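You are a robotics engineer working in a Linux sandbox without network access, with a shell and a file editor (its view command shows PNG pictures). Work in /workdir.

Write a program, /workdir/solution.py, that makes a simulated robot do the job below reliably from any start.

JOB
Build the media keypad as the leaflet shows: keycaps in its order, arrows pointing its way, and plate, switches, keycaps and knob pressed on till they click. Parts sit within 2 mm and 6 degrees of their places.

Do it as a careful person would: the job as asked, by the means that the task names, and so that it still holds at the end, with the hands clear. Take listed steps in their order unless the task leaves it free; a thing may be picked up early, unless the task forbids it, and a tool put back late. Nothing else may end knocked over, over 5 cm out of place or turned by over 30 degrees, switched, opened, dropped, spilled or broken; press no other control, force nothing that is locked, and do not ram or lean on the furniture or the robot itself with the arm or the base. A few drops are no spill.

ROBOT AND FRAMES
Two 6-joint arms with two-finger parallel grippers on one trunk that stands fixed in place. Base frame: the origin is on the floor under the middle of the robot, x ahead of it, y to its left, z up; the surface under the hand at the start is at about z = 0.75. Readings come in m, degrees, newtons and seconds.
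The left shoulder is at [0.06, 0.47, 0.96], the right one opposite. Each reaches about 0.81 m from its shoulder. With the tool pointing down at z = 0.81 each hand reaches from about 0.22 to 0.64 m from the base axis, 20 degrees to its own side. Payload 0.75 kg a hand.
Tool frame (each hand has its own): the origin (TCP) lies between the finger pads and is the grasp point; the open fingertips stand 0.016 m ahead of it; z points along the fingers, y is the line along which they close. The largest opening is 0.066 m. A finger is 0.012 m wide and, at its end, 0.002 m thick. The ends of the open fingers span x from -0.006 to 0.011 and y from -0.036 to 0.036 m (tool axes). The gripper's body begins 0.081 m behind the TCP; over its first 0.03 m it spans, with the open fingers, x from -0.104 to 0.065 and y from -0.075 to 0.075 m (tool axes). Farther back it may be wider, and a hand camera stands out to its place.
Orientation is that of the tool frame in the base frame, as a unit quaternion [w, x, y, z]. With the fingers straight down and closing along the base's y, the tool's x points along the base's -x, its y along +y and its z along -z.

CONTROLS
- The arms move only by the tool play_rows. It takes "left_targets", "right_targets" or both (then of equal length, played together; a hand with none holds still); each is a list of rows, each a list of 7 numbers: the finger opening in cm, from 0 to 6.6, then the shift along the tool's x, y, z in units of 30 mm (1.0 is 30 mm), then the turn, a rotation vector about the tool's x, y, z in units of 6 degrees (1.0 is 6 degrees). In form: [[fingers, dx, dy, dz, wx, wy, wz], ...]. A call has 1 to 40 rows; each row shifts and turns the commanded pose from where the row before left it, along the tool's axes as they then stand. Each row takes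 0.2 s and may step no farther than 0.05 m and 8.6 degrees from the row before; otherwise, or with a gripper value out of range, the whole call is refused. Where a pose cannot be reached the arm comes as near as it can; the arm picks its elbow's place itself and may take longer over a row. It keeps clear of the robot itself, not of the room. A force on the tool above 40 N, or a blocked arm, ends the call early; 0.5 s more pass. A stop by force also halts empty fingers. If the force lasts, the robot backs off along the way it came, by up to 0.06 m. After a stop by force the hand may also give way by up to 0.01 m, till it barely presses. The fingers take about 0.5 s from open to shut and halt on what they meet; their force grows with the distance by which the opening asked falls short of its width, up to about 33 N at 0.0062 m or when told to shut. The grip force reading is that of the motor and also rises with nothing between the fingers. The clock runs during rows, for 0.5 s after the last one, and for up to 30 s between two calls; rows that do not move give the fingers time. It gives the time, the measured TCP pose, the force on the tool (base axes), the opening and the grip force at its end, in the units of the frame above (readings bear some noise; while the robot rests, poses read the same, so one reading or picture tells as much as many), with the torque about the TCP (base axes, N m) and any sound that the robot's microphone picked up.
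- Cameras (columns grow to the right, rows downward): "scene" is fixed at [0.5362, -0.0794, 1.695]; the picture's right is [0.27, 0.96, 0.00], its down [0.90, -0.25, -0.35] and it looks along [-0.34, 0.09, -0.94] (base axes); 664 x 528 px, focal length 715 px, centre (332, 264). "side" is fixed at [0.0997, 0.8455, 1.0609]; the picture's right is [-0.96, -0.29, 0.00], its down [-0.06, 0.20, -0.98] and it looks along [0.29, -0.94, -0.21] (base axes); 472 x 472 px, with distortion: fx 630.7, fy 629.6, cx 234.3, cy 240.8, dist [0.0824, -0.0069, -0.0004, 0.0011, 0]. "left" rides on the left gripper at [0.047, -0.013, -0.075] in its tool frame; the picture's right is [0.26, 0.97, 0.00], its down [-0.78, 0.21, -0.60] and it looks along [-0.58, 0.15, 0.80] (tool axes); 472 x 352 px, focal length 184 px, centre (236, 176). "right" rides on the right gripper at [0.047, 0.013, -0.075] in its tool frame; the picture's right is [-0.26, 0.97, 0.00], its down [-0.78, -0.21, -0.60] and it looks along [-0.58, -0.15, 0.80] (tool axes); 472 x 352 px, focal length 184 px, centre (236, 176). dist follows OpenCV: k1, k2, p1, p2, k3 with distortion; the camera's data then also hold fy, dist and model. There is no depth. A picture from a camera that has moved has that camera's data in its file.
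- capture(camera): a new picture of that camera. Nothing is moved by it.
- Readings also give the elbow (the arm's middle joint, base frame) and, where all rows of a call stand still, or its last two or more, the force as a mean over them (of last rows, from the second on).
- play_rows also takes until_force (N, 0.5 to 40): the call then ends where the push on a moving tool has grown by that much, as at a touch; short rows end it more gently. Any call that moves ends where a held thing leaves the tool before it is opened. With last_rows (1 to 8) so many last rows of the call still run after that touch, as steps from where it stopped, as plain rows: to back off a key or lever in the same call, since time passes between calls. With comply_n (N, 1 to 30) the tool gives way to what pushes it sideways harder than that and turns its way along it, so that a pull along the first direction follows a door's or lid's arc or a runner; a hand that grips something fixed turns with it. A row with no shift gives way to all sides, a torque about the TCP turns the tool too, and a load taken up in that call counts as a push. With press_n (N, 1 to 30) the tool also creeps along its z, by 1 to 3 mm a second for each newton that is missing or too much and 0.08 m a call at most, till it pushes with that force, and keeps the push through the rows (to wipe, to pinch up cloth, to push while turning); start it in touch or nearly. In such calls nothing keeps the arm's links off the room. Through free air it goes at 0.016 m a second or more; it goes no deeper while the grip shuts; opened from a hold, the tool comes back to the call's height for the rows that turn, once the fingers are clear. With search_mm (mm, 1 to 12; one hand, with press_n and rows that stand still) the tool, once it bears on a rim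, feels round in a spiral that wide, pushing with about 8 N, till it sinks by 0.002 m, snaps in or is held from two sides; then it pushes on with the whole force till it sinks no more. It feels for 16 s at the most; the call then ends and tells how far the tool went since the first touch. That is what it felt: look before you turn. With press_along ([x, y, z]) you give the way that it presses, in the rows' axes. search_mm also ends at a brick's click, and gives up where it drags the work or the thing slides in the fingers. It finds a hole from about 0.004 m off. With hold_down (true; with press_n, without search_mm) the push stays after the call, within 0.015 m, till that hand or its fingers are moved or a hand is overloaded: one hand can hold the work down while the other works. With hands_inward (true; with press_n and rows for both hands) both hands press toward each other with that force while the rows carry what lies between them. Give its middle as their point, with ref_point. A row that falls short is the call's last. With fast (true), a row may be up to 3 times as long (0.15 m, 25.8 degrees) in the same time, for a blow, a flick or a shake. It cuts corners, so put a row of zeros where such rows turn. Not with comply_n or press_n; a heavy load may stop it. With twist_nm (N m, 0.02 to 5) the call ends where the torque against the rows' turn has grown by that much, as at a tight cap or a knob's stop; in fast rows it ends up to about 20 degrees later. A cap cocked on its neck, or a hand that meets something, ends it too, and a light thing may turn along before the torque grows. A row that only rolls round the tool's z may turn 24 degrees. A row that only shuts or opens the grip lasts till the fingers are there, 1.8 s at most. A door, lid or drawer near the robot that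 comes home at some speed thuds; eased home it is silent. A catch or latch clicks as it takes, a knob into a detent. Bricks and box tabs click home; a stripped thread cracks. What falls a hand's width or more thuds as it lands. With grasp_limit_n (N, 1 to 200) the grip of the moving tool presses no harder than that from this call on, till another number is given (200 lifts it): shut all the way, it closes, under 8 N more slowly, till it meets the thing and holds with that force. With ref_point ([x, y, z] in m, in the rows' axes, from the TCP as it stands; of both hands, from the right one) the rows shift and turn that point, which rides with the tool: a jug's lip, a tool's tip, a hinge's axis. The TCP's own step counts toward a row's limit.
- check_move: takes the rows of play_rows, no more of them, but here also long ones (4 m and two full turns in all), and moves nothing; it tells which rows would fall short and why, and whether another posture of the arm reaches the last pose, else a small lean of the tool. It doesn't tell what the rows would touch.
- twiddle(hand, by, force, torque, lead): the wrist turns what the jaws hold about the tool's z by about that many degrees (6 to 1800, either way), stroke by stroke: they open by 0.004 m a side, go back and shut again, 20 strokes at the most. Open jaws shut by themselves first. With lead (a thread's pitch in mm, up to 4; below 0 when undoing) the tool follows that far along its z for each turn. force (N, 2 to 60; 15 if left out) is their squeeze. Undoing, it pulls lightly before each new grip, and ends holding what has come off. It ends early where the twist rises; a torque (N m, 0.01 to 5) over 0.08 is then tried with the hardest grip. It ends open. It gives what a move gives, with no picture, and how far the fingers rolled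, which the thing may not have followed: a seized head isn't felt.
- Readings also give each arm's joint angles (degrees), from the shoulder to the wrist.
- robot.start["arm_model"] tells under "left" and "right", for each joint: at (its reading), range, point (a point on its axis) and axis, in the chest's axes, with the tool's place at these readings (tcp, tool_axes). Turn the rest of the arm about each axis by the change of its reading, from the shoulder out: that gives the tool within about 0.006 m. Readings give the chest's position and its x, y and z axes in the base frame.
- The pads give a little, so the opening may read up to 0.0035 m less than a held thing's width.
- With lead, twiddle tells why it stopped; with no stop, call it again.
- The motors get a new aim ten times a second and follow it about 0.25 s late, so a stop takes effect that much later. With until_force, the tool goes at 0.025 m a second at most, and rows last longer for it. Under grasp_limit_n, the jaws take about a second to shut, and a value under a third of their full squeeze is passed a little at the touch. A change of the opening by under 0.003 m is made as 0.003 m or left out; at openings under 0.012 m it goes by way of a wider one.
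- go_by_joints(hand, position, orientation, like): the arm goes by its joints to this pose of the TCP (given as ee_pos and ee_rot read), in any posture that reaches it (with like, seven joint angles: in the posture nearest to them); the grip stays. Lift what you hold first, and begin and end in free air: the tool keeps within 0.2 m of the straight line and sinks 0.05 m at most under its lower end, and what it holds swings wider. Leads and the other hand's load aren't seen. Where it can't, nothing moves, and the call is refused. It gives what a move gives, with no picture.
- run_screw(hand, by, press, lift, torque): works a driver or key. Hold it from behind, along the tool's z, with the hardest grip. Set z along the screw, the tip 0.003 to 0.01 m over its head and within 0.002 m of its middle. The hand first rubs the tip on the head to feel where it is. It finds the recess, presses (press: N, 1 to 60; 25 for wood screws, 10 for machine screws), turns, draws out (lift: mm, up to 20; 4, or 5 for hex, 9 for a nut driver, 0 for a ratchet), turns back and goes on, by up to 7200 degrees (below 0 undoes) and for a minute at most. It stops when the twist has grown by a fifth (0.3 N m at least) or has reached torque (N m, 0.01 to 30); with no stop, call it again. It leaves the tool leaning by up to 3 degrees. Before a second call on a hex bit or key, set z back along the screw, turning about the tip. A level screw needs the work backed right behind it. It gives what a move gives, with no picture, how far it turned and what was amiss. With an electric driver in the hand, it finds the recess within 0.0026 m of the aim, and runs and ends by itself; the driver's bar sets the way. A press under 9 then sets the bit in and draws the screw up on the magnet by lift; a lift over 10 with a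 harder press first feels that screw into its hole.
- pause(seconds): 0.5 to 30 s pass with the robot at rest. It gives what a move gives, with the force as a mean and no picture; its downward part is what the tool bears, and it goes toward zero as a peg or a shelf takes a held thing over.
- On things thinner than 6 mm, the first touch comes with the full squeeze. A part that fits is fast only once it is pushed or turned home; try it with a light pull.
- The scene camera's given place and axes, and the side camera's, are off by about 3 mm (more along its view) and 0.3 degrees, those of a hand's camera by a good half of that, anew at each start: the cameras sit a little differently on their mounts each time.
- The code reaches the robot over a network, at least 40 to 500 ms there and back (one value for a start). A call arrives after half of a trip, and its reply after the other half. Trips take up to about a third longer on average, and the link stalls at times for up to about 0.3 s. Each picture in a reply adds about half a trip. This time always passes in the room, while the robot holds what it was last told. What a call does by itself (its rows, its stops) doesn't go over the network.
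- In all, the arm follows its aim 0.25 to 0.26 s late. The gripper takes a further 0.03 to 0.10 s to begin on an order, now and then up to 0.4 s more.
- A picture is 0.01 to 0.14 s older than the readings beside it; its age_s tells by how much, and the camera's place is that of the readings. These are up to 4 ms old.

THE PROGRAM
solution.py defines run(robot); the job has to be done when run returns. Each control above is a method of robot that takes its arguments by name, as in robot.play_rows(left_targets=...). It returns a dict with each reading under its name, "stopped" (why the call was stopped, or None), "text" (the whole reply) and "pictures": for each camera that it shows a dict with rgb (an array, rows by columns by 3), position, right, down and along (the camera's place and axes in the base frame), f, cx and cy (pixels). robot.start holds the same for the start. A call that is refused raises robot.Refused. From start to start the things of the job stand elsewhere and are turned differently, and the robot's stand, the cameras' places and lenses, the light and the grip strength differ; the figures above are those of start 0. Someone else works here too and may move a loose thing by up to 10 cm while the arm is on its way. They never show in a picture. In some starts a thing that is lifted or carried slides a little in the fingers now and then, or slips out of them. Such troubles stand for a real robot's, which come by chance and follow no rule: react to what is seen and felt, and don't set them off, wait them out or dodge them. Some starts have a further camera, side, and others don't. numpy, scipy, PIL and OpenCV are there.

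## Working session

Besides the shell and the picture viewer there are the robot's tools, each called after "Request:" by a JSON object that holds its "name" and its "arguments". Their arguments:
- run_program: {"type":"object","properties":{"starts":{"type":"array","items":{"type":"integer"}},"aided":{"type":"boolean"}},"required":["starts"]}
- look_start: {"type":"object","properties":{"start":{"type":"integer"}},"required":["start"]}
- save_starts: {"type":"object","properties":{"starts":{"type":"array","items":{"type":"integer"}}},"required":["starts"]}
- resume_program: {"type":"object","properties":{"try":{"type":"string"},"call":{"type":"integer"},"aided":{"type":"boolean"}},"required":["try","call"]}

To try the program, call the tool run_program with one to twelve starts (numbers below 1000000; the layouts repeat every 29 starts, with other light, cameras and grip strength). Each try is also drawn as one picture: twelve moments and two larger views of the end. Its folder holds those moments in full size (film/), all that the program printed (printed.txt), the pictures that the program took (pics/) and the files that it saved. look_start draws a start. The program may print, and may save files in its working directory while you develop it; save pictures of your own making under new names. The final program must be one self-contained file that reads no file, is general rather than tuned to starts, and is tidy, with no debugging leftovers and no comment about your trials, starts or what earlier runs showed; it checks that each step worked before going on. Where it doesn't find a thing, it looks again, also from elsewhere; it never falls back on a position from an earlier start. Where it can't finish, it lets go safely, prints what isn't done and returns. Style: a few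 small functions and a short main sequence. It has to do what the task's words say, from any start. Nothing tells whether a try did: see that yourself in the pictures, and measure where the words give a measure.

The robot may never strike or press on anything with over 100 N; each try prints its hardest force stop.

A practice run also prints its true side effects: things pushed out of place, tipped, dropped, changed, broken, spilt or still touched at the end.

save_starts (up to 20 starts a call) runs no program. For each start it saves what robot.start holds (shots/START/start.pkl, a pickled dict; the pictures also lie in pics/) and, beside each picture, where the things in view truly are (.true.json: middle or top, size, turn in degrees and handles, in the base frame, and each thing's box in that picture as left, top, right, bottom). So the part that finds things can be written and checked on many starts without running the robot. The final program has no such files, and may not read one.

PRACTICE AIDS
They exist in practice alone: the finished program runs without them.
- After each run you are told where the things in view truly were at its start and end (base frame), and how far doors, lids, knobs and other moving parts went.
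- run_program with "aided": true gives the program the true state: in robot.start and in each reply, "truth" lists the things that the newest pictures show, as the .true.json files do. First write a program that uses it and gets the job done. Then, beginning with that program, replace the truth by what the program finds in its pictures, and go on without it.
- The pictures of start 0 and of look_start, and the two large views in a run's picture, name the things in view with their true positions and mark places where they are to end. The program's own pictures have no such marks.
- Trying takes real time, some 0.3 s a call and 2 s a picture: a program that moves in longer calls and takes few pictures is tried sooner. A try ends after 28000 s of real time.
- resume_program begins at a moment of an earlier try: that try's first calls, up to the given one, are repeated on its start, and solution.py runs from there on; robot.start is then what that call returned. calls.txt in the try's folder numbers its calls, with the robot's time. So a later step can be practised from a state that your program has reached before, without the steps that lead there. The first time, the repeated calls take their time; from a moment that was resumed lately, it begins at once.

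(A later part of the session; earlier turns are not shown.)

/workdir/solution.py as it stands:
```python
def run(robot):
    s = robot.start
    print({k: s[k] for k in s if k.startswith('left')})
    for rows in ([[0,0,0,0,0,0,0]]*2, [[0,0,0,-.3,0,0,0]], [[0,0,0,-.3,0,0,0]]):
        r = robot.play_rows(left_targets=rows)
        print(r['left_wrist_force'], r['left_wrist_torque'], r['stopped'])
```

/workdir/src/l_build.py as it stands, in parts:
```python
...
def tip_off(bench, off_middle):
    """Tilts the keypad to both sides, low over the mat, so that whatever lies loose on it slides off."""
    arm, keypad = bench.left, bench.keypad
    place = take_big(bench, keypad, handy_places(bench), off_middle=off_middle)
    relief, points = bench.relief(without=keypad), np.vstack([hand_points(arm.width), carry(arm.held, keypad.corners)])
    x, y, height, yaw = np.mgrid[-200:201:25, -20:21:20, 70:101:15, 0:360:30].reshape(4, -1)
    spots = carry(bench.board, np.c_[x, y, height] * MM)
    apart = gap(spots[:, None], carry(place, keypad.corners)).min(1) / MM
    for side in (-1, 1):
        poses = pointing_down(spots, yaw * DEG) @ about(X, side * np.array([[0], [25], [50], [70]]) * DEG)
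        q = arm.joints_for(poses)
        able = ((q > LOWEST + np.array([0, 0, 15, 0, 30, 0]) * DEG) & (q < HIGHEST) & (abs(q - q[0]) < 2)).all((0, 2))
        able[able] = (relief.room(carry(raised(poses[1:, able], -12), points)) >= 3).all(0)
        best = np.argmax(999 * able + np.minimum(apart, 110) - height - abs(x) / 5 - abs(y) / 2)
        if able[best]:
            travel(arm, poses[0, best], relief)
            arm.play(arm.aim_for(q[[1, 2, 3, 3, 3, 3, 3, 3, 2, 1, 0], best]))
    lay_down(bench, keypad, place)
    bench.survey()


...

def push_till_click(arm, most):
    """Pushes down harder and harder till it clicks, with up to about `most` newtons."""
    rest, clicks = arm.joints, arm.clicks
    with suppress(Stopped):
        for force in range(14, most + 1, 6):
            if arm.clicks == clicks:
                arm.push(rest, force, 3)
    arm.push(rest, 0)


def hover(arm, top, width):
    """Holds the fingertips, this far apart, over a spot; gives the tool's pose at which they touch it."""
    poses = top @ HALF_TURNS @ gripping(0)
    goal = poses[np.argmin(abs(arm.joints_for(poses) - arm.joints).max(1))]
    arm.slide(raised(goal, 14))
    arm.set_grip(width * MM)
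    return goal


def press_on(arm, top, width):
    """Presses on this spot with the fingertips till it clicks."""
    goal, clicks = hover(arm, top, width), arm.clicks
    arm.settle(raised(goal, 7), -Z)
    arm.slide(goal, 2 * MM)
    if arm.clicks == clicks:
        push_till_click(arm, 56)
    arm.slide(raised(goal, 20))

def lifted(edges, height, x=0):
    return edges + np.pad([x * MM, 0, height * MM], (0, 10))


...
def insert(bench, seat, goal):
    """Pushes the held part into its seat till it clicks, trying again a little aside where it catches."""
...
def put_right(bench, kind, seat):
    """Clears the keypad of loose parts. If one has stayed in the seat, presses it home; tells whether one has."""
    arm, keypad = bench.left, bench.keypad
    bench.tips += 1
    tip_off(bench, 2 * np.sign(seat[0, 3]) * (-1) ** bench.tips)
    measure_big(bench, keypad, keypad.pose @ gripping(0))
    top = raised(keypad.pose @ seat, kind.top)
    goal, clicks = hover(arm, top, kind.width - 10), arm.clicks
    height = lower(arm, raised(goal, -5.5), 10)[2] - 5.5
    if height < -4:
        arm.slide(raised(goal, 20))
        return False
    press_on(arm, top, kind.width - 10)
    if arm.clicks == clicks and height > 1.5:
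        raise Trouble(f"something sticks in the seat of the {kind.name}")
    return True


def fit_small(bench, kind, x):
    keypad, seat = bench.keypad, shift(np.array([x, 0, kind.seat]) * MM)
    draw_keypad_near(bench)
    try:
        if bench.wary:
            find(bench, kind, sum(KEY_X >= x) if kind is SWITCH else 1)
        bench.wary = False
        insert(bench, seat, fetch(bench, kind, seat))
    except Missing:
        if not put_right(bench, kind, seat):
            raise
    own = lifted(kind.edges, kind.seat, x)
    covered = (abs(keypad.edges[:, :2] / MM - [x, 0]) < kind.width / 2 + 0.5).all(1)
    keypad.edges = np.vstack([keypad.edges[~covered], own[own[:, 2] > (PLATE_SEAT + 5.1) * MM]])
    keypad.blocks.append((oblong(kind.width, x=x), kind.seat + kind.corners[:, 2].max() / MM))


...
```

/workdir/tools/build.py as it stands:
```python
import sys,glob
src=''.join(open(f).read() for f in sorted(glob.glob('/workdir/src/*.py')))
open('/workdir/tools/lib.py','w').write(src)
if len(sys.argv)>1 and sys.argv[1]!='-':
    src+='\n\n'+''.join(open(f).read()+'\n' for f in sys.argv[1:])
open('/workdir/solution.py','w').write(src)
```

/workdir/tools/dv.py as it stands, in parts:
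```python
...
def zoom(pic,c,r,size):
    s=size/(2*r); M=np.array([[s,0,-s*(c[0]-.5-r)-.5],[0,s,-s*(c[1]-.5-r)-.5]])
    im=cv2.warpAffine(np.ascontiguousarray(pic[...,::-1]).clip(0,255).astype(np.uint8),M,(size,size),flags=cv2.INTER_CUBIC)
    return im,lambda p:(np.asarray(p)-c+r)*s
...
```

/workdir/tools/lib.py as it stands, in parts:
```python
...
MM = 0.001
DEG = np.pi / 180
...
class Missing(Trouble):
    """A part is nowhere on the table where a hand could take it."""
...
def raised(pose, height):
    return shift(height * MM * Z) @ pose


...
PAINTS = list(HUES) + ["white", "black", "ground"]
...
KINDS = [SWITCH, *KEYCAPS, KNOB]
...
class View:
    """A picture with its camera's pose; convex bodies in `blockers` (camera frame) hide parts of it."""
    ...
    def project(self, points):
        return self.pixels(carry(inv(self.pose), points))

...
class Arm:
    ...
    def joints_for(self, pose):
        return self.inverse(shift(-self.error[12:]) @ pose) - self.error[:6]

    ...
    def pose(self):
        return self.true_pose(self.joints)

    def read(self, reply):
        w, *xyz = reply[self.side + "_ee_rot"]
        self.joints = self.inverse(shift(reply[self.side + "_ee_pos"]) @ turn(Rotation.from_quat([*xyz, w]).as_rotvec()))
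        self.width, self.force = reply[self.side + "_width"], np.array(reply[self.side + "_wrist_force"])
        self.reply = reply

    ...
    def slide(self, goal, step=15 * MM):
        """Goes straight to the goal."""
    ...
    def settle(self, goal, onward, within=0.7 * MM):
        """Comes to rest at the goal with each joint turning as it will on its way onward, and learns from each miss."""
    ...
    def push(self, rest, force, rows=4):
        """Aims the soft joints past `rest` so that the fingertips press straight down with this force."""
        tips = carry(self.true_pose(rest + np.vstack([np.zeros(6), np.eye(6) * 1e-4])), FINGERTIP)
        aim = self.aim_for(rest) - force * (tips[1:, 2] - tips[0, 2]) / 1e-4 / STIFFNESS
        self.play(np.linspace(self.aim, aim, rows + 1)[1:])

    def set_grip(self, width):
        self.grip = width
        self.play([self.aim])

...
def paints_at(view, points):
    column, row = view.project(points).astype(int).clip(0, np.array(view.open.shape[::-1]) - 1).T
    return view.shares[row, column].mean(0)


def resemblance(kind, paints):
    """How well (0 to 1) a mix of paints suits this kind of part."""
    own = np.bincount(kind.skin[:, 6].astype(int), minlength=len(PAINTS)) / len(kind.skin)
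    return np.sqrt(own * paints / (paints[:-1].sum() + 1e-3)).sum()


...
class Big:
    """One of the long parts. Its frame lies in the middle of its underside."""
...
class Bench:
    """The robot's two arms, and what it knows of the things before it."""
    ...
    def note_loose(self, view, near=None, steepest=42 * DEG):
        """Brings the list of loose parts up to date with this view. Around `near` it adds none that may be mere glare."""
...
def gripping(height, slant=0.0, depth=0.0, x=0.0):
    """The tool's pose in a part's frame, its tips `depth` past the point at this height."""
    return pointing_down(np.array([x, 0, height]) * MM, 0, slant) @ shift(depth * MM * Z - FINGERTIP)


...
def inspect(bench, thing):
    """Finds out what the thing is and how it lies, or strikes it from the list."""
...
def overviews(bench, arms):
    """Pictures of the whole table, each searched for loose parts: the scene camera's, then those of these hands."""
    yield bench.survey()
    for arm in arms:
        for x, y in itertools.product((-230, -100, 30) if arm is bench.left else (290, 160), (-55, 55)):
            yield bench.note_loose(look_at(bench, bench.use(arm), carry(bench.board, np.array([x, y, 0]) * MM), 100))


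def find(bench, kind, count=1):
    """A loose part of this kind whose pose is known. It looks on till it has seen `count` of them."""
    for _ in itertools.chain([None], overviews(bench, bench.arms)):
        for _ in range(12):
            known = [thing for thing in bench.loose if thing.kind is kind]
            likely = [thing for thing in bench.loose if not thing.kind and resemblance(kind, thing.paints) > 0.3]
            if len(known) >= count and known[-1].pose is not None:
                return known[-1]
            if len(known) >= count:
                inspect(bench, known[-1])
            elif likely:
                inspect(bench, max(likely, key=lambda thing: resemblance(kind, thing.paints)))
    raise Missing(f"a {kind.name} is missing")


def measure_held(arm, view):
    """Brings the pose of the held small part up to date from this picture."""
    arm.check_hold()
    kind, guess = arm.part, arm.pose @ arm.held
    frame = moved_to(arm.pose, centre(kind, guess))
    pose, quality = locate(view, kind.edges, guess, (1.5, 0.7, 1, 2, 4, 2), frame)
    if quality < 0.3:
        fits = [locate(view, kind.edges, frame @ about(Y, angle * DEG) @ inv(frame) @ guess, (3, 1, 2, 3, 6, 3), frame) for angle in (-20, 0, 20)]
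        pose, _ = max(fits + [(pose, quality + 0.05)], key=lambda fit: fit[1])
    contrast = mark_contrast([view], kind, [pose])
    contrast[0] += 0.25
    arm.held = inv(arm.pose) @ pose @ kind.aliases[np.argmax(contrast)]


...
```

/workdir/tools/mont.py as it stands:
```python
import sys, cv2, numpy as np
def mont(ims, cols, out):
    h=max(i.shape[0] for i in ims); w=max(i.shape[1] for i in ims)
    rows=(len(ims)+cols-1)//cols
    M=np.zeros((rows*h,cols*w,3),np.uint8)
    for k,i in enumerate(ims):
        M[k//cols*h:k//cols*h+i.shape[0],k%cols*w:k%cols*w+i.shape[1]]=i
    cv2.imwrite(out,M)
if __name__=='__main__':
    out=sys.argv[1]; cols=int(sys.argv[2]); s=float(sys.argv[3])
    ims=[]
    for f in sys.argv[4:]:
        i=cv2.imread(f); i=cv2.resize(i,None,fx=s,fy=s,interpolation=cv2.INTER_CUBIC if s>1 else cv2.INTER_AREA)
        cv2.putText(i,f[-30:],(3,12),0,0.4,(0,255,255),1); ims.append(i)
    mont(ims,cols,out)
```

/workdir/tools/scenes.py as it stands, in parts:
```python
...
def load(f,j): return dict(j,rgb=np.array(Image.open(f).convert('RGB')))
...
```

```bash
cd /workdir/tools && cat dv.py && cat ../src/h_parts.py && ls ../runs/058_start59/ck12*
```

```text
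from lib import *
import pickle,types,sys,time
from mont import mont
np.set_printoptions(precision=2,suppress=True,linewidth=170)
def arms(log):
    A={}
    for h in ('left','right'):
        A[h]=Arm(types.SimpleNamespace(start=log['start']),h); A[h].error=log['err'][h]
    return A
def bgr(v): return np.ascontiguousarray(v.image[...,::-1].clip(0,255).astype(np.uint8))
def zoom(pic,c,r,size):
    s=size/(2*r); M=np.array([[s,0,-s*(c[0]-.5-r)-.5],[0,s,-s*(c[1]-.5-r)-.5]])
    im=cv2.warpAffine(np.ascontiguousarray(pic[...,::-1]).clip(0,255).astype(np.uint8),M,(size,size),flags=cv2.INTER_CUBIC)
    return im,lambda p:(np.asarray(p)-c+r)*s
def dots(im,P,col=(255,0,255),r=1):
    for p in P: cv2.circle(im,(int(p[0]*8-4),int(p[1]*8-4)),r*8,col,-1,cv2.LINE_AA,3)
# ---------------------------------------------------------------- recognising small parts

def to_segment(points, a, b):
    """The squared distance from the segment between a and b."""
    x, y, (dx, dy) = points[..., 0] - a[0], points[..., 1] - a[1], b - a
    share = np.clip((x * dx + y * dy) / (dx * dx + dy * dy + 1e-9), 0, 1)
    return (x - share * dx) ** 2 + (y - share * dy) ** 2


def find_paints(view, board):
    """Notes for each pixel how likely it shows each of PAINTS, and any thing at all. The mat sets the white balance."""
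    level = np.log(view.image + 5)
    hue = level[..., ::2] - level[..., 1:2]
    spots = view.project(carry(board, at_height(np.mgrid[-285:286:5, -95:96:5].reshape(2, -1).T, 0)))
    on_mat = sample(hue, spots)[(sample(view.open, spots) > 0.99) & (sample(view.image, spots).max(1) < 245)]
    mat = MINT
    for spread in (0.15, 0.08, 0.04):
        weights = np.exp(-((on_mat - mat) ** 2).sum(1) / spread ** 2 / 2)
        mat = (weights @ on_mat + 1e-3 * MINT) / (weights.sum() + 1e-3)
    hue -= (mat - MINT).astype(np.float32)
    depth = np.linalg.norm(hue, axis=2)
    misfit = [to_segment(hue, 0.55 * np.float32(full), 4 * np.float32(full)) / (0.04 + 0.14 * depth) ** 2 for full in HUES.values()]
    misfit += [(depth / 0.065) ** 2, np.minimum(to_segment(hue, MINT, WOOD), to_segment(hue, WOOD, PLYWOOD)) / 0.05 ** 2]
    *hues, grey, ground = np.exp(-np.minimum(misfit, 50) / 2).astype(np.float32)
    light = level.mean(2)
    light -= cv2.blur(light * ground, (45, 45)) / (cv2.blur(ground, (45, 45)) + 1e-9)
    pale, dark, lit = 1 / (1 + np.exp([-5 * (light + 0.8), 6 * (light + 0.5), -8 * (light + 0.65)]))
    scale = view.open / (sum(hues) + grey + ground + 0.03)
    view.shares = np.dstack([*hues, grey * pale, grey * dark + ground * (1 - lit), ground * lit]) * scale[..., None]
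    view.cover = (sum(hues) + grey) * scale


def likeness(view, skin, poses):
    """For each pose, the area (mm²) on which the picture shows the part's paints rather than the ground."""
    placed = (inv(view.pose) @ poses).astype(np.float32)
    facing = np.maximum(-np.einsum("ni,nij->nj", unit(placed[:, :3, 3]), placed[:, :3, :3]) @ skin[:, 3:6].T, 0)
    rows, columns, count = view.shares.shape
    column, row = np.moveaxis(view.pixels(carry(placed, skin[:, :3])).astype(np.int32), -1, 0)
    cell = (row.clip(0, rows - 1) * columns + column.clip(0, columns - 1)) * count
    return (facing * (view.shares.take(cell + skin[:, 6].astype(int)) - view.shares.take(cell + count - 1))).sum(1)


def off_board(board, points):
    """How far (mm) the points lie outside the board's outline."""
    return (abs(carry(inv(board), points)[..., :2]) / MM - [295, 105]).max(-1)


def floor_under(board, points):
    return board[2, 3] - (off_board(board, points) > 2) * (MAT_Z - TABLE_Z)


def grounded(kind, poses, floor):
    """These poses, raised or lowered till the part stands on the floor."""
    return shift(np.multiply.outer(floor - carry(poses, kind.corners)[..., 2].min(-1), Z)) @ poses


def lying(kind, board, rest, guesses):
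    """Poses of a part that rests at this tilt, for rows of x, y, yaw and lean about x and y."""
    points = guesses[:, :3] * [1, 1, 0]
    poses = turn(guesses[:, [3, 4, 2]] * [1, 1, 0]) @ about(Z, guesses[:, 2]) @ about(Y, rest * DEG)
    poses[:, :3, 3] = points - poses[:, :3, 2] * kind.middle * MM
    return grounded(kind, poses, floor_under(board, points))


def search(views, board, point, kind, rest, leaning, random):
    """The likeliest pose near the point for a part that lies at this tilt, or leans from there."""
    skin = kind.skin[::4] * [1, 1, 1, 4, 4, 4, 1]
    spread = np.array([5 * MM, 5 * MM, 2, 0.45 * leaning, 0.45 * leaning])
    best = np.array([[*point[:2], 0, 0, 0]])
    for count, keep in ((600, 24), (300, 12), (200, 8), (150, 5), (100, 1)):
        guesses = np.vstack([best, np.resize(best, (count, 5)) + random.normal(size=(count, 5)) * spread])
        poses = lying(kind, board, rest, guesses)
        in_edge = abs(off_board(board, centre(kind, poses)) - 4) < 2 - leaning
        scores = np.mean([likeness(view, skin, poses) for view in views], 0) - 0.5 * (gap(guesses, point) / MM) ** 2
        scores -= 999 * (in_edge | (np.hypot(*guesses[:, 3:].T) > 55 * DEG))
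        best = guesses[np.argsort(-scores)[:keep]]
        spread = np.minimum(spread * 0.55, [2 * MM, 2 * MM, 0.3, 0.2, 0.2])
    return lying(kind, board, rest, best)[0]


def centre(kind, pose):
    return carry(pose, kind.middle * MM * Z)


def mark_contrast(views, kind, poses):
    """How clearly (-1 to 1) the pictures show the part's mark, for each alias of its pose in them."""
    points, normal, paints = kind.marked[:, :3], unit(kind.marked[0, 3:6]), kind.marked[:, 6]
    mark = paints != paints[0]
    total, weight = 0, 0.5
    for view, pose in zip(views, poses):
        pixels = view.project(carry(pose @ kind.aliases, points))
        light = np.log(sample(view.image, pixels) + 5).mean(2)
        step = (light[:, mark].mean(1) - light[:, ~mark].mean(1)) * (1 if paints[mark][0] == PAINTS.index("white") else -1)
        facing = rotate(pose @ kind.aliases, normal) @ unit(view.pose[:3, 3] - centre(kind, pose))
        facing = np.clip(facing - 0.3, 0, 1) * sample(view.open, pixels).mean(1) ** 4
        total, weight = total + facing * np.tanh(2.5 * (step - 0.22)), weight + facing
    return total / weight


def fit_part(views, kind, guess, leaning):
    """Refines the pose by the part's edges, with each view a little off; gives how well it explains them, and the pose."""
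    middle = shift(centre(kind, guess))
    spread = np.r_[np.array([6, 6, 6] if leaning else [1, 1, 6]) * DEG, np.tile([1.8, 1.8, 0.4], len(views)) * MM]
    poses = lambda x: shift(x[3:].reshape(-1, 3)) @ middle @ turn(x[:3]) @ inv(middle) @ guess
    place = lambda x: inv([view.pose for view in views]) @ poses(x)
    sights = [(view, kind.edges) for view in views]
    x, _ = align(sights, place, spread, (4, 3, 2))
    guess = guess @ kind.aliases[np.argmax(mark_contrast(views, kind, poses(x)))]
    x, quality = align(sights, place, spread, (2, 1.5), x)
    paints = np.mean([likeness(view, kind.skin, pose[None]) for view, pose in zip(views, poses(x))])
    pose = moved_to(poses(x)[0], poses(x)[:, :3, 3].mean(0))
    looks = paints / 700 + 0.2 * mark_contrast(views, kind, poses(x))[0]
    return quality + looks - 0.17 * leaning + 0.05 * upright(pose) - 0.07 * (kind is SWITCH), pose


def upright(pose):
    return tilt_of(pose) < 15 * DEG


def readings(views, board, point, kinds):
    """What may lie at the point: rows of score, kind and pose."""
    paints = np.mean([paints_at(view, point + np.mgrid[-8:9:2, -8:9:2, 0:1].reshape(3, -1).T * MM) for view in views], 0)
    found, random = [], np.random.default_rng(0)
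    for kind in kinds:
        for rest, leaning in 2 * [(rest, False) for rest in kind.rests] + 3 * [(0, True), (0, True), (kind.rests[-1], True)] + [(kind.rests[1], True)]:
            if resemblance(kind, paints) > 0.3:
                score, pose = fit_part(views, kind, search(views, board, point, kind, rest, leaning, random), leaning)
                found.append((score, kind, grounded(kind, pose, floor_under(board, centre(kind, pose)))))
    return found


def propped_readings(views, board, point, kind):
    """Like `readings`, for a keycap that leans on the rack or on a stand."""
    found, spots = [], [spot for spot in board @ WALL_SPOTS if gap(spot[:3, 3], point) < 10 * MM]
    for spot, tilt, back in itertools.product(spots, (100, 115, 130, 145), (0, 2.5)):
        guess = spot @ shift(-back * MM * X) @ about(Y, tilt * DEG) @ shift(-kind.middle * MM * Z)
        score, pose = fit_part(views, kind, grounded(kind, guess, MAT_Z), True)
        found.append((score + 0.19, kind, grounded(kind, pose, MAT_Z)))
    return found


def paints_at(view, points):
    column, row = view.project(points).astype(int).clip(0, np.array(view.open.shape[::-1]) - 1).T
    return view.shares[row, column].mean(0)


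def resemblance(kind, paints):
    """How well (0 to 1) a mix of paints suits this kind of part."""
    own = np.bincount(kind.skin[:, 6].astype(int), minlength=len(PAINTS)) / len(kind.skin)
    return np.sqrt(own * paints / (paints[:-1].sum() + 1e-3)).sum()


../runs/058_start59/ck1223.pkl
../runs/058_start59/ck1263.pkl
../runs/058_start59/ck1299.pkl
```

```bash
cd /workdir/tools && cat > t_miss.py <<'E'
from dv import *
# run checkpoint picture
d='/workdir/runs/'+sys.argv[1]
S=pickle.load(open(d+'/ck%s.pkl'%sys.argv[2],'rb')); P=pickle.load(open(d+'/pics.pkl','rb'))
b=Bench.__new__(Bench); b.board,b.leaflet=S['board'],S['leaflet']; parts=b.circuit,b.plate,b.keypad=[Big(**x) for x in S['parts']]; b.big=[p for p in parts if p.name in S['big']]
ims=[]
for i in map(int,sys.argv[3:]):
    b.loose=[]; v=View(P[i][1],P[i][2]); b.note_loose(v,steepest=70*DEG)
    print(i,P[i][0])
    for t in b.loose: print((t.point/MM).round(), t.paints.round(2), [round(resemblance(k,t.paints),2) for k in KINDS])
    tr=[t for t in P[i][5] if 'knob' in t['name']][0]; c=v.project(np.array(tr['centre'])); print(PAINTS, paints_at(v,np.array(tr['centre'])+np.mgrid[-4:5:2,-4:5:2,0:1].reshape(3,-1).T*MM))
    ims+=[zoom(v.image,c,50,400)[0], zoom(np.dstack([v.cover*255]*3),c,50,400)[0]]
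mont(ims,4,'/workdir/tmp/a.png')
E
python3 - <<'E'
import pickle
P=pickle.load(open('/workdir/runs/058_start59/pics.pkl','rb'))
print([i for i,p in enumerate(P) if p[0]=='scene'])
E
python3 t_miss.py 058_start59 1299 172 236
```

```text
[0, 3, 5, 14, 16, 24, 26, 31, 33, 99, 160, 166, 172, 185, 187, 188, 205, 207, 208, 221, 223, 224, 236, 238]
172 scene
[365. -26. 767.] [0.   0.   0.   0.   0.   0.95 0.   0.01] [np.float64(0.76), np.float64(0.2), np.float64(0.2), np.float64(0.01), np.float64(0.98), np.float64(0.23), np.float64(0.01)]
['blue', 'green', 'yellow', 'red', 'orange', 'white', 'black', 'ground'] [0.   0.   0.   0.   0.   0.95 0.   0.01]
236 scene
[ 310. -162.  767.] [0.   0.   0.97 0.   0.   0.   0.   0.  ] [np.float64(0.01), np.float64(0.0), np.float64(0.01), np.float64(0.98), np.float64(0.0), np.float64(0.0), np.float64(0.99)]
[417. 107. 767.] [0.   0.   0.   0.   0.   0.95 0.   0.  ] [np.float64(0.75), np.float64(0.21), np.float64(0.21), np.float64(0.01), np.float64(0.98), np.float64(0.23), np.float64(0.0)]
[ 221. -170.  756.] [0.  0.  0.  0.  0.  0.7 0.6 0. ] [np.float64(0.95), np.float64(0.15), np.float64(0.15), np.float64(0.14), np.float64(0.88), np.float64(0.17), np.float64(0.08)]
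[400. 101. 767.] [0.   0.   0.   0.   0.   0.95 0.   0.  ] [np.float64(0.75), np.float64(0.21), np.float64(0.21), np.float64(0.01), np.float64(0.98), np.float64(0.23), np.float64(0.0)]
[270.  93. 767.] [0.   0.   0.   0.   0.   0.91 0.   0.  ] [np.float64(0.75), np.float64(0.21), np.float64(0.2), np.float64(0.01), np.float64(0.98), np.float64(0.23), np.float64(0.01)]
[409. 133. 767.] [0.   0.   0.   0.   0.   0.95 0.   0.  ] [np.float64(0.74), np.float64(0.21), np.float64(0.21), np.float64(0.01), np.float64(0.97), np.float64(0.23), np.float64(0.0)]
[ 217. -192.  756.] [0.   0.   0.   0.   0.   0.48 0.48 0.18] [np.float64(0.95), np.float64(0.15), np.float64(0.15), np.float64(0.15), np.float64(0.86), np.float64(0.16), np.float64(0.08)]
[309.  24. 767.] [0.   0.   0.   0.   0.   0.26 0.39 0.45] [np.float64(0.93), np.float64(0.13), np.float64(0.14), np.float64(0.16), np.float64(0.81), np.float64(0.14), np.float64(0.09)]
[440.  89. 767.] [0.   0.   0.   0.   0.   0.25 0.45 0.4 ] [np.float64(0.92), np.float64(0.13), np.float64(0.13), np.float64(0.16), np.float64(0.78), np.float64(0.14), np.float64(0.1)]
[350. 142. 767.] [0.   0.   0.   0.   0.   0.27 0.54 0.31] [np.float64(0.92), np.float64(0.12), np.float64(0.13), np.float64(0.17), np.float64(0.76), np.float64(0.13), np.float64(0.1)]
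['blue', 'green', 'yellow', 'red', 'orange', 'white', 'black', 'ground'] [0.   0.   0.97 0.   0.   0.   0.   0.  ]
```

View /workdir/tmp/a.png

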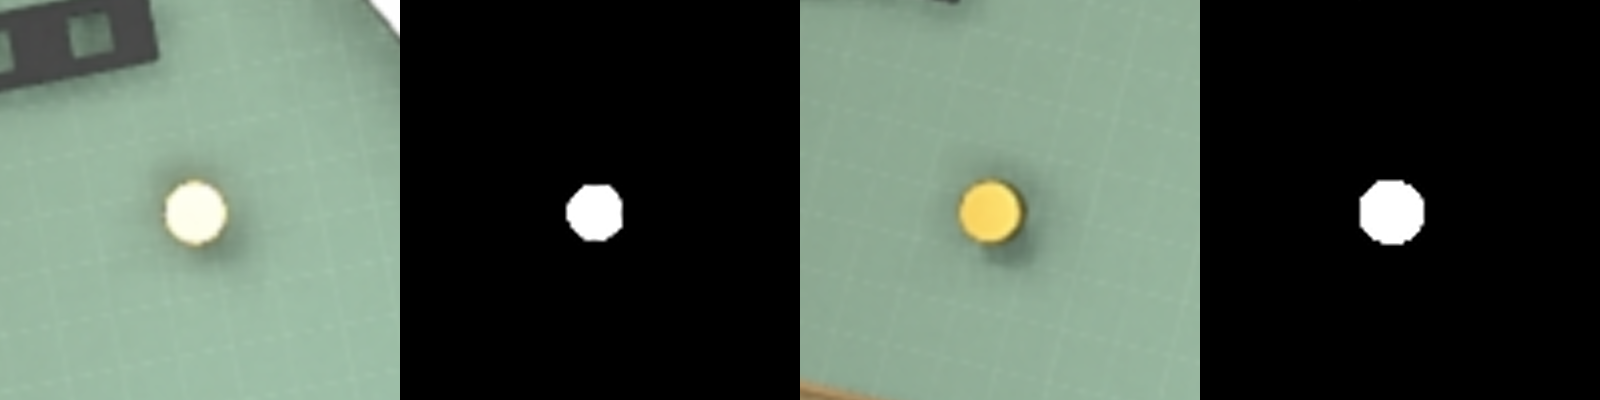

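```bash
cd /workdir && awk '/a red keycap is missing/{f=1} f{print}' runs/058_start66/out.txt | grep -v 'survey\|recover\|free_h' | cut -c1-150 | head -70
```

```text
  TROUBLE a red keycap is missing
 > fit_small #1509 t2789  red keycap 22.100
  > inspect #1509 t2789  Thing(None [214. 210. 756.])
   pic237 red ke 0.64 T0 | red ke 0.63 T0 | red ke 0.56 T33 | red ke 0.56 T34 | red ke 0.55 T179
   pic238 red ke 0.52 T49 | red ke 0.51 T33 | red ke 0.49 T179 | red ke 0.44 T44 | red ke 0.42 T0
   pic239 red ke 0.64 T0 | red ke 0.59 T0 | red ke 0.56 T30 | red ke 0.56 T48 | red ke 0.56 T48
  < Thing(red keycap [213. 209. 755.] T0) True
  > choose_grasp #1522 t2821  Thing(red keycap [213. 209. 755.] T0) 0
  < choose_grasp left [-4.7 0.0 20.9 -179.3 0.0 15.7] 16.587
  > pick_up #1522 t2821  left Thing(red keycap [213. 209. 755.] T0)
   reach_for pic240 q0.41 [-6.2 -3.0 -0.1 -0.2 -0.7 1.2]
   !! 1526 ["left hand out of reach, approached as far as the arm can: row 5 (row 5: the arm would meet the robot's body; short by 0.004 m and 0.0 deg
   settle 9 [1.0 0.3 -5.5 -0.0 -0.2 -0.1]
   !! 1536 ["left hand out of reach, approached as far as the arm can: row 4 (row 4: the arm would meet the robot's body; short by 0.003 m and 0.0 deg
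   slide [0.6 0.2 -17.3 -0.0 -0.3 -0.1] F [ 2.2 -0.7  1.1]
   !! 1537 ["left hand out of reach, approached as far as the arm can: row 1 (row 1: the arm would meet the robot's body; short by 0.006 m and 1.0 deg
   width 0.0
   TROUBLE the red keycap is not in the left hand as it should be
 > fit_small #1548 t2875  red keycap 22.100
  > inspect #1548 t2875  Thing(None [212. 208. 756.])
   pic243 red ke 0.67 T0 | red ke 0.58 T0 | red ke 0.56 T35 | red ke 0.55 T179 | red ke 0.55 T179
  < Thing(red keycap [212. 209. 755.] T0) True
  > choose_grasp #1555 t2889  Thing(red keycap [212. 209. 755.] T0) 0
  < choose_grasp left [0.0 4.7 20.9 -122.0 122.0 10.7] 16.600
  > pick_up #1555 t2889  left Thing(red keycap [212. 209. 755.] T0)
   reach_for pic244 q0.39 [-3.4 5.3 -0.1 -1.0 0.2 0.4]
   !! 1559 ["left hand out of reach, approached as far as the arm can: row 1 (row 1: the arm would meet the robot's body; short by 0.005 m and 0.0 deg
   settle 9 [-1.7 -1.2 -12.0 -0.1 -0.5 -0.2]
   !! 1569 ["left hand out of reach, approached as far as the arm can: row 5 (row 5: the arm would meet the robot's body; short by 0.003 m and 0.0 deg
   slide [-3.3 -3.1 -23.8 0.3 -1.0 -0.0] F [ 2.  -2.9  2.4]
   !! 1570 ["left hand out of reach, approached as far as the arm can: row 1 (row 1: the arm would meet the robot's body; short by 0.004 m and 0.0 deg
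   width 0.0
   TROUBLE the red keycap is not in the left hand as it should be
 > fit_small #1581 t2938  red keycap 22.100
  > inspect #1581 t2938  Thing(None [212. 208. 756.])
   pic247 red ke 0.60 T0 | red ke 0.59 T0 | red ke 0.52 T100 | red ke 0.50 T42 | red ke 0.47 T43
   pic248 red ke 0.50 T24 | red ke 0.45 T43 | red ke 0.45 T45 | red ke 0.44 T44 | red ke 0.41 T45
   pic249 red ke 0.39 T33 | red ke 0.34 T25 | red ke 0.34 T1 | red ke 0.33 T1 | red ke 0.32 T179
  < Thing(red keycap [212. 209. 759.] T33) True
  > choose_grasp #1594 t2965  Thing(red keycap [212. 209. 759.] T33) 0
  < choose_grasp left [-3.6 0.0 19.0 0.0 140.0 0.0] 16.415
  > pick_up #1594 t2965  left Thing(red keycap [212. 209. 759.] T33)
   reach_for pic250 q0.34 [0.8 0.5 0.6 -0.7 0.4 0.7]
   !! 1598 ["left hand out of reach, approached as far as the arm can: row 1 (row 1: the arm would meet the robot's body; short by 0.009 m and 1.0 deg
   !! 1599 ["left hand out of reach, approached as far as the arm can: row 3 (row 3: the arm would meet the robot's body; short by 0.004 m and 1.0 deg
   settle 9 [-1.0 3.4 -8.8 -0.5 0.0 0.3]
   slide [-4.1 4.3 -16.7 -0.5 -0.1 0.9] F [ 1.3 -0.6  3.3]
   !! 1609 ["left hand out of reach, approached as far as the arm can: row 1 (row 1: the arm would meet the robot's body; short by 0.005 m and 1.0 deg
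   width 0.0
   TROUBLE the red keycap is not in the left hand as it should be
 > fit_small #1620 t3017  red keycap 22.100
  > inspect #1620 t3017  Thing(None [212. 208. 756.])
   pic253 red ke 0.64 T0 | red ke 0.57 T0 | red ke 0.54 T179 | red ke 0.54 T22 | red ke 0.53 T22
   pic254 red ke 0.47 T42 | red ke 0.47 T42 | red ke 0.47 T40 | red ke 0.47 T43 | red ke 0.46 T42
   pic255 red ke 0.51 T2 | red ke 0.51 T2 | red ke 0.46 T34 | red ke 0.45 T45 | red ke 0.43 T40
  < Thing(red keycap [205. 208. 755.] T2) True
  > choose_grasp #1633 t3042  Thing(red keycap [205. 208. 755.] T2) 0
  < choose_grasp left [0.4 0.0 20.5 0.0 155.0 0.0] 4.548
  > pick_up #1633 t3042  left Thing(red keycap [205. 208. 755.] T2)
   reach_for pic256 q0.36 [0.9 6.6 -0.1 0.1 1.0 0.4]
   settle 9 [3.3 -1.8 1.5 0.4 0.3 -0.3]
   !! 1647 [] stopped in row 4 (left hand): the force on the tool passed its limit at 42 N (the readings are from after the stop); the commanded pose 
   TROUBLE the left arm was stopped: stopped in row 4 (left hand): the force on the tool passed its limit at 42 N (the readings are from after the sto
 > fit_small #1656 t3088  red keycap 22.100
  > inspect #1656 t3088  Thing(None [214. 208. 756.])
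   pic259 red ke 0.67 T0 | red ke 0.66 T0 | red ke 0.58 T179 | red ke 0.58 T179 | red ke 0.58 T50
   pic260 red ke 0.53 T49 | red ke 0.53 T50 | red ke 0.52 T30 | red ke 0.51 T31 | red ke 0.48 T179
   pic261 red ke 0.64 T0 | red ke 0.59 T0 | red ke 0.54 T38 | red ke 0.54 T48 | red ke 0.54 T48
  < Thing(red keycap [214. 208. 755.] T0) True
  > choose_grasp #1669 t3120  Thing(red keycap [214. 208. 755.] T0) 0
```

```bash
cd /workdir && cp -r src bak/src_1630 && cat tools/ed.py && python3 - <<'E'
import sys; sys.path.insert(0,'tools')
from ed import *
import glob
F=lambda n: glob.glob('/workdir/src/%s*'%n)[0]
s=open(F('k')).read()
a=s.index('def find(bench'); b=s.index('def measure_held')
s=s[:a]+'''def find(bench, kind, count=1):
    """A loose part of this kind whose pose is known. It looks on till it has seen `count` of them."""
    for _ in itertools.chain([None], overviews(bench, bench.arms)):
        for _ in range(20):
            known, unknown = [[thing for thing in bench.loose if thing.kind is wanted] for wanted in (kind, None)]
            if len(known) >= count and known[-1].pose is not None:
                return known[-1]
            if len(known) >= count:
                inspect(bench, known[-1])
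            elif unknown:               # glare can hide a colour, so it may be any of them
                inspect(bench, max(unknown, key=lambda thing: resemblance(kind, thing.paints)))
    raise Missing(f"a {kind.name} is missing")


'''+s[b:]
open(F('k'),'w').write(s)
s=open(F('l')).read()
a=s.index('def push_till_click'); b=s.index('def lifted(')
s=s[:a]+'''def push_till_click(arm, most):
    """Pushes down harder and harder till it clicks, with up to about `most` newtons; gives the lowest z of the tool."""
    rest, clicks, levels = arm.joints, arm.clicks, [arm.pose[2, 3]]
    with suppress(Stopped):
        for force in range(14, most + 1, 6):
            if arm.clicks == clicks and np.ptp(levels) < 7 * MM:
                arm.push(rest, force, 3)
                levels.append(arm.pose[2, 3])
    arm.push(rest, 0)
    return min(levels)


def press_on(arm, top, width):
    """Presses on this spot till it clicks, with the fingertips this far apart; gives how many mm below it they got."""
    poses, clicks = top @ HALF_TURNS @ gripping(0), arm.clicks
    goal = poses[np.argmin(abs(arm.joints_for(poses) - arm.joints).max(1))]
    arm.slide(raised(goal, 14))
    arm.set_grip(width * MM)
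    arm.settle(raised(goal, 7), -Z)
    arm.slide(goal, 2 * MM)
    lowest = push_till_click(arm, 56) if arm.clicks == clicks else arm.pose[2, 3]
    arm.slide(raised(goal, 20))
    return (goal[2, 3] - lowest) / MM


'''+s[b:]
a=s.index('    top = raised(keypad.pose @ seat, kind.top)\n    goal, clicks = hover'); b=s.index('def fit_small')
s=s[:a]+'''    clicks, depth = arm.clicks, press_on(arm, raised(keypad.pose @ seat, kind.top), kind.width - 10)
    return arm.clicks > clicks or -2 < depth < 3


'''+s[b:]
s=s.replace("np.array([0, 0, 15, 0, 30, 0]) * DEG","np.array([0, 0, 32, 0, 30, 0]) * DEG")
open(F('l'),'w').write(s)
E
grep -n -A12 "def put_right" src/l_build.py; grep -h -A16 '> press_on' runs/05[18]*/out.txt | grep -E 'slide' | awk '{print $4}' | sort -n | awk '{a[NR]=$1} END{print a[1],a[int(NR*.1)],a[int(NR*.5)],a[int(NR*.9)],a[NR]}'; cat src/b_shapes.py | sed -n 1,166p
```

```text
def sub(f, a, b):
    s = open('/workdir/src/' + f).read(); assert s.count(a) == 1, (f, a, s.count(a)); open('/workdir/src/' + f, 'w').write(s.replace(a, b))
def between(f, a, b, new):
    s = open('/workdir/src/' + f).read(); i = s.index(a); j = s.index(b, i) if b else len(s); open('/workdir/src/' + f, 'w').write(s[:i] + new + s[j:])
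264:def put_right(bench, kind, seat):
265-    """Clears the keypad of loose parts. If one has stayed in the seat, presses it home; tells whether one has."""
266-    arm, keypad = bench.left, bench.keypad
267-    bench.tips += 1
268-    tip_off(bench, 2 * np.sign(seat[0, 3]) * (-1) ** bench.tips)
269-    measure_big(bench, keypad, keypad.pose @ gripping(0))
270-    clicks, depth = arm.clicks, press_on(arm, raised(keypad.pose @ seat, kind.top), kind.width - 10)
271-    return arm.clicks > clicks or -2 < depth < 3
272-
273-
274-def fit_small(bench, kind, x):
275-    keypad, seat = bench.keypad, shift(np.array([x, 0, kind.seat]) * MM)
276-    draw_keypad_near(bench)
-5.8 -3.3 -1.3 0.4 1.4
# ---------------------------------------------------------------- shapes (sizes in mm)

def oblong(length, width=None, x=0.0, y=0.0):
    return np.array([[-1, -1], [1, -1], [1, 1], [-1, 1]]) * [length / 2, (width or length) / 2] + [x, y]


def disc(diameter, x=0.0, y=0.0, corners=20):
    angles = np.arange(corners) * 2 * np.pi / corners
    return diameter / 2 * np.c_[np.cos(angles), np.sin(angles)] + [x, y]


def at_height(outline, z):
    return np.c_[outline, np.full(len(outline), z)] * MM


def edge(a, b, spacing, normal=Z, other=None, smooth=False):
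    """Rows of point, direction, the normals of both faces, and whether it shows only as a contour."""
    count = max(1, round(np.linalg.norm(b - a) / (spacing * MM)))
    points = a + np.outer((np.arange(count) + 1) / (count + 1), b - a)
    rest = np.r_[unit(b - a), normal, normal if other is None else other, smooth]
    return np.c_[points, np.tile(rest, (count, 1))]


def rim(outline, z, spacing=3, normal=Z):
    corners = at_height(outline, z)
    return np.vstack([edge(a, b, spacing, normal) for a, b in zip(corners, np.roll(corners, -1, 0))])


def solid(lower, z0, upper, z1, spacing=3, smooth=False):
    """The edges of a convex body between two outlines."""
    low, high = at_height(lower, z0), at_height(upper, z1)
    faces = unit(np.cross(np.roll(low, -1, 0) - low, high - low))
    return np.vstack([rows for i in range(len(low)) for rows in (
        edge(low[i - 1], low[i], spacing, faces[i - 1], -Z), edge(high[i - 1], high[i], spacing, faces[i - 1], Z),
        edge(low[i], high[i], spacing, faces[i - 1], faces[i], smooth))])


def finger_edges(side):
    """The outline of one open fingertip, as the hand camera sees it."""
    ends = np.array([(15.5, 50.4, -20), (8.3, 34.8, 15.7), (8.3, 33, 15.7), (-1.5, 33, 15.7), (-14.1, 36.4, -20)])
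    ends = ends * [1, side, 1] * MM
    return np.vstack([edge(ends[i], ends[i + 1], spacing, -Z) for i, spacing in ((0, 3), (2, 1.5), (3, 3))])


def spots_along(outline):
    """Places for a keycap that stands on its side against this outline, with x toward it."""
    for a, b in zip(outline, np.roll(outline, -1, 0)):
        count, inward = int(np.linalg.norm(b - a) / 26), np.arctan2(*(b - a)[::-1]) + np.pi / 2
        for i in range(count):
            yield flat(*(a + (b - a) * (i + 0.5) / count) * MM, 8.5 * MM, inward) @ shift(-4.5 * MM * X)


FINGER_EDGES = np.vstack([finger_edges(-1), finger_edges(1)])
MAT_EDGES = rim(oblong(582, 202), 0, 6)
RACK = oblong(190, 28, 165, -55)
STANDS = [oblong(5.4, 34, x, y) for x, y in ((-257, -45), (-133, -45), (-245, 45), (-145, 45))]
WALL_SPOTS = np.array([spot for outline in [RACK] + STANDS for spot in spots_along(outline)])
RACK_EDGES = np.vstack([rim(RACK, 6.2, 5)] + [rim(oblong(14.6, x=165 + 36 * i, y=-55), 6.2, 4) for i in range(-2, 3)])
KEY_X, KNOB_X = -16 + 19.05 * np.arange(-2, 3), 52
PIN_HOLES = [disc(4.3, x, corners=8) for x in (-73, 73)]
CASE_RIM = rim(oblong(159.5, 45.5), 13.4)
CASE_EDGES = np.vstack([CASE_RIM] + [rim(disc(5.3, x, y, 10), 19.2) for x in (-30, 30) for y in (-14, 14)])
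CIRCUIT_EDGES = np.vstack([rim(outline, 1.6) for outline in [oblong(154.3, 40.2)] + PIN_HOLES]
                          + [rim(oblong(*size, x), 1.6, 2) for x in KEY_X for size in ((3.2, 2.6), (12.7, 12.7), (15.3, 15.3))]
                          + [solid(oblong(12, x=KNOB_X), 1.6, oblong(12, x=KNOB_X), 8, 2)])
PLATE_EDGES = np.vstack([rim(outline, 5, 2.5) for outline in [oblong(160.3, 46.3), disc(17.8, KNOB_X)] + PIN_HOLES
                         + [oblong(14.05, x=x) for x in KEY_X]])

# Colours as (log red/green, log blue/green), measured from neutral grey.
MINT, WOOD, PLYWOOD = np.array([[-0.2, -0.06], [0.09, -0.24], [0.26, -0.42]])
HUES = dict(blue=(-0.45, 0.5), green=(-0.62, -0.5), yellow=(0.2, -0.95), red=(0.9, -0.05), orange=(0.68, -0.34))
PAINTS = list(HUES) + ["white", "black", "ground"]


def within(outline, points):
    sides, offsets = np.roll(outline, -1, 0) - outline, points[:, None, :2] - outline
    return (sides[:, 0] * offsets[..., 1] >= sides[:, 1] * offsets[..., 0]).all(1)


def face(outline, z, up, paint, marks=(), spacing=1.0):
    """Rows of point, normal times area and paint for a level face that bears marks (outline, paint)."""
    grid = np.stack(np.meshgrid(*[np.arange(-11.5, 12) * spacing] * 2), -1).reshape(-1, 2)
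    grid = grid[within(outline, grid)]
    paints = np.full(len(grid), PAINTS.index(paint))
    for shape, ink in marks:
        paints[within(shape, grid)] = PAINTS.index(ink)
    return np.c_[at_height(grid, z), np.tile(up * Z * spacing ** 2, (len(grid), 1)), paints]


def walls(lower, z0, upper, z1, paint):
    """Rows like those of `face`, for the walls between two outlines."""
    low, high, rows = at_height(lower, z0), at_height(upper, z1), []
    for i in range(len(low)):
        along, up = (low[i] - low[i - 1] + high[i] - high[i - 1]) / 2 / MM, (high[i] - low[i]) / MM
        counts = [int(np.linalg.norm(side) / 1.3) + 1 for side in (along, up)]
        for u, v in itertools.product(*[(np.arange(count) + 0.5) / count for count in counts]):
            point = (1 - v) * (u * low[i] + (1 - u) * low[i - 1]) + v * (u * high[i] + (1 - u) * high[i - 1])
            rows.append([*point, *np.cross(along, up) / np.prod(counts), PAINTS.index(paint)])
    return np.array(rows)


def arrow(back, tip, half):
    return np.array([[back, -half], [tip, 0], [back, half]])[::1 if tip > back else -1]


@dataclass(eq=False)
class Kind:
    """A kind of small part. Its frame lies in the middle of its underside, with x toward the knob's end."""
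    name: str
    edges: np.ndarray
    skin: np.ndarray
    marked: np.ndarray      # the face that bears its mark
    aliases: np.ndarray     # the turns of it that only the mark tells apart
    corners: np.ndarray
    width: float
    middle: float           # the height of its middle
    rests: tuple            # the tilts at which it lies still
    turns: int              # in how many ways it fits its place
    hold: float             # the height of the fingertips on it when it is fitted
    entry: float            # how far above its seat it meets the keypad
    seat: float             # the height of its seat over the underside of the case
    top: float              # the height of the face on which it may be pressed


PROPPED = 100               # the tilt of a keycap that stands on its side, which it does only against a wall


def keycap(colour, ink, symbol, turns):
    body = oblong(18.1), 0, oblong(15.6), 9
    top = face(body[2], 9, 1, colour, [(mark, ink) for mark in symbol])
    edges = [solid(*body, 1.5), rim(oblong(16), 0, 2.5, -Z), rim(disc(5.5, corners=8), 1, 1, -Z)]
    return Kind(colour + " keycap", np.vstack(edges + [rim(mark, 9, 1.5) for mark in symbol]),
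                np.vstack([walls(*body, colour), face(body[0], 0, -1, colour), top]), top, QUARTER_TURNS[:4 // turns],
                np.vstack([at_height(*body[:2]), at_height(*body[2:])]), width=18, middle=4.5, rests=(0, PROPPED, 180),
                turns=turns, hold=2, entry=4.5, seat=31.1, top=9)


def key_switch():
    base, lid, stem = (oblong(12.6), 0, oblong(14.6), 5), (oblong(15.6), 5.2, oblong(13.2), 11.7), (oblong(4), 11.7, oblong(4), 15)
    top = face(lid[2], 11.7, 1, "white", [(oblong(6.2), "orange")])
    edges = [solid(*lid, 1.5), rim(oblong(6.2), 11.8, 1.5), rim(base[0], 0, 1.5, -Z)]
    skin = [walls(*base, "black"), face(base[0], 0, -1, "black"), walls(*lid, "white"), walls(*stem, "orange"), top]
    corners = [at_height(*level) for level in (base[:2], lid[:2], lid[2:], (disc(4.2, corners=4), 15))]
    return Kind("switch", np.vstack(edges), np.vstack(skin), top, QUARTER_TURNS[:1], np.vstack(corners), width=15.6, middle=7,
                rests=(0, 73, 104, 146), turns=4, hold=7.8, entry=5, seat=20.6, top=12)


def knob():
    body = disc(22), 0, disc(22.1), 15.7
    underside = face(body[0], 0, -1, "yellow", [(disc(6.5), "black")], 1.5)
    skin = [walls(*body, "yellow"), face(body[2], 15.7, 1, "yellow", spacing=1.5), underside]
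    return Kind("knob", np.vstack([solid(*body, 1.8, True), rim(disc(6.5, corners=10), 0, 1, -Z)]), np.vstack(skin), underside,
                np.array([np.eye(4), shift(15.7 * MM * Z) @ about(Y, np.pi)]),
                np.vstack([at_height(*body[:2]), at_height(*body[2:])]), width=22, middle=8, rests=(0, 90, 180),
                turns=24, hold=4, entry=12, seat=26.6, top=15.7)


SWITCH, KNOB = key_switch(), knob()
KEYCAPS = [keycap("blue", "white", [arrow(5.2, 0, 4.3), arrow(0, -5.2, 4.3)], 1),
           keycap("green", "white", [arrow(-3.5, 4.7, 4.6)], 1),
           keycap("yellow", "black", [arrow(-5.2, 0, 4.3), arrow(0, 5.2, 4.3)], 1),
           keycap("white", "black", [oblong(7.2)], 4),
           keycap("red", "white", [disc(8)], 4)]
KINDS = [SWITCH, *KEYCAPS, KNOB]
```

```bash
cd /workdir && python3 tools/build.py exp/trace.py && python3 -c "
import ast;ast.parse(open('solution.py').read())"
```

```text
(no output)
```

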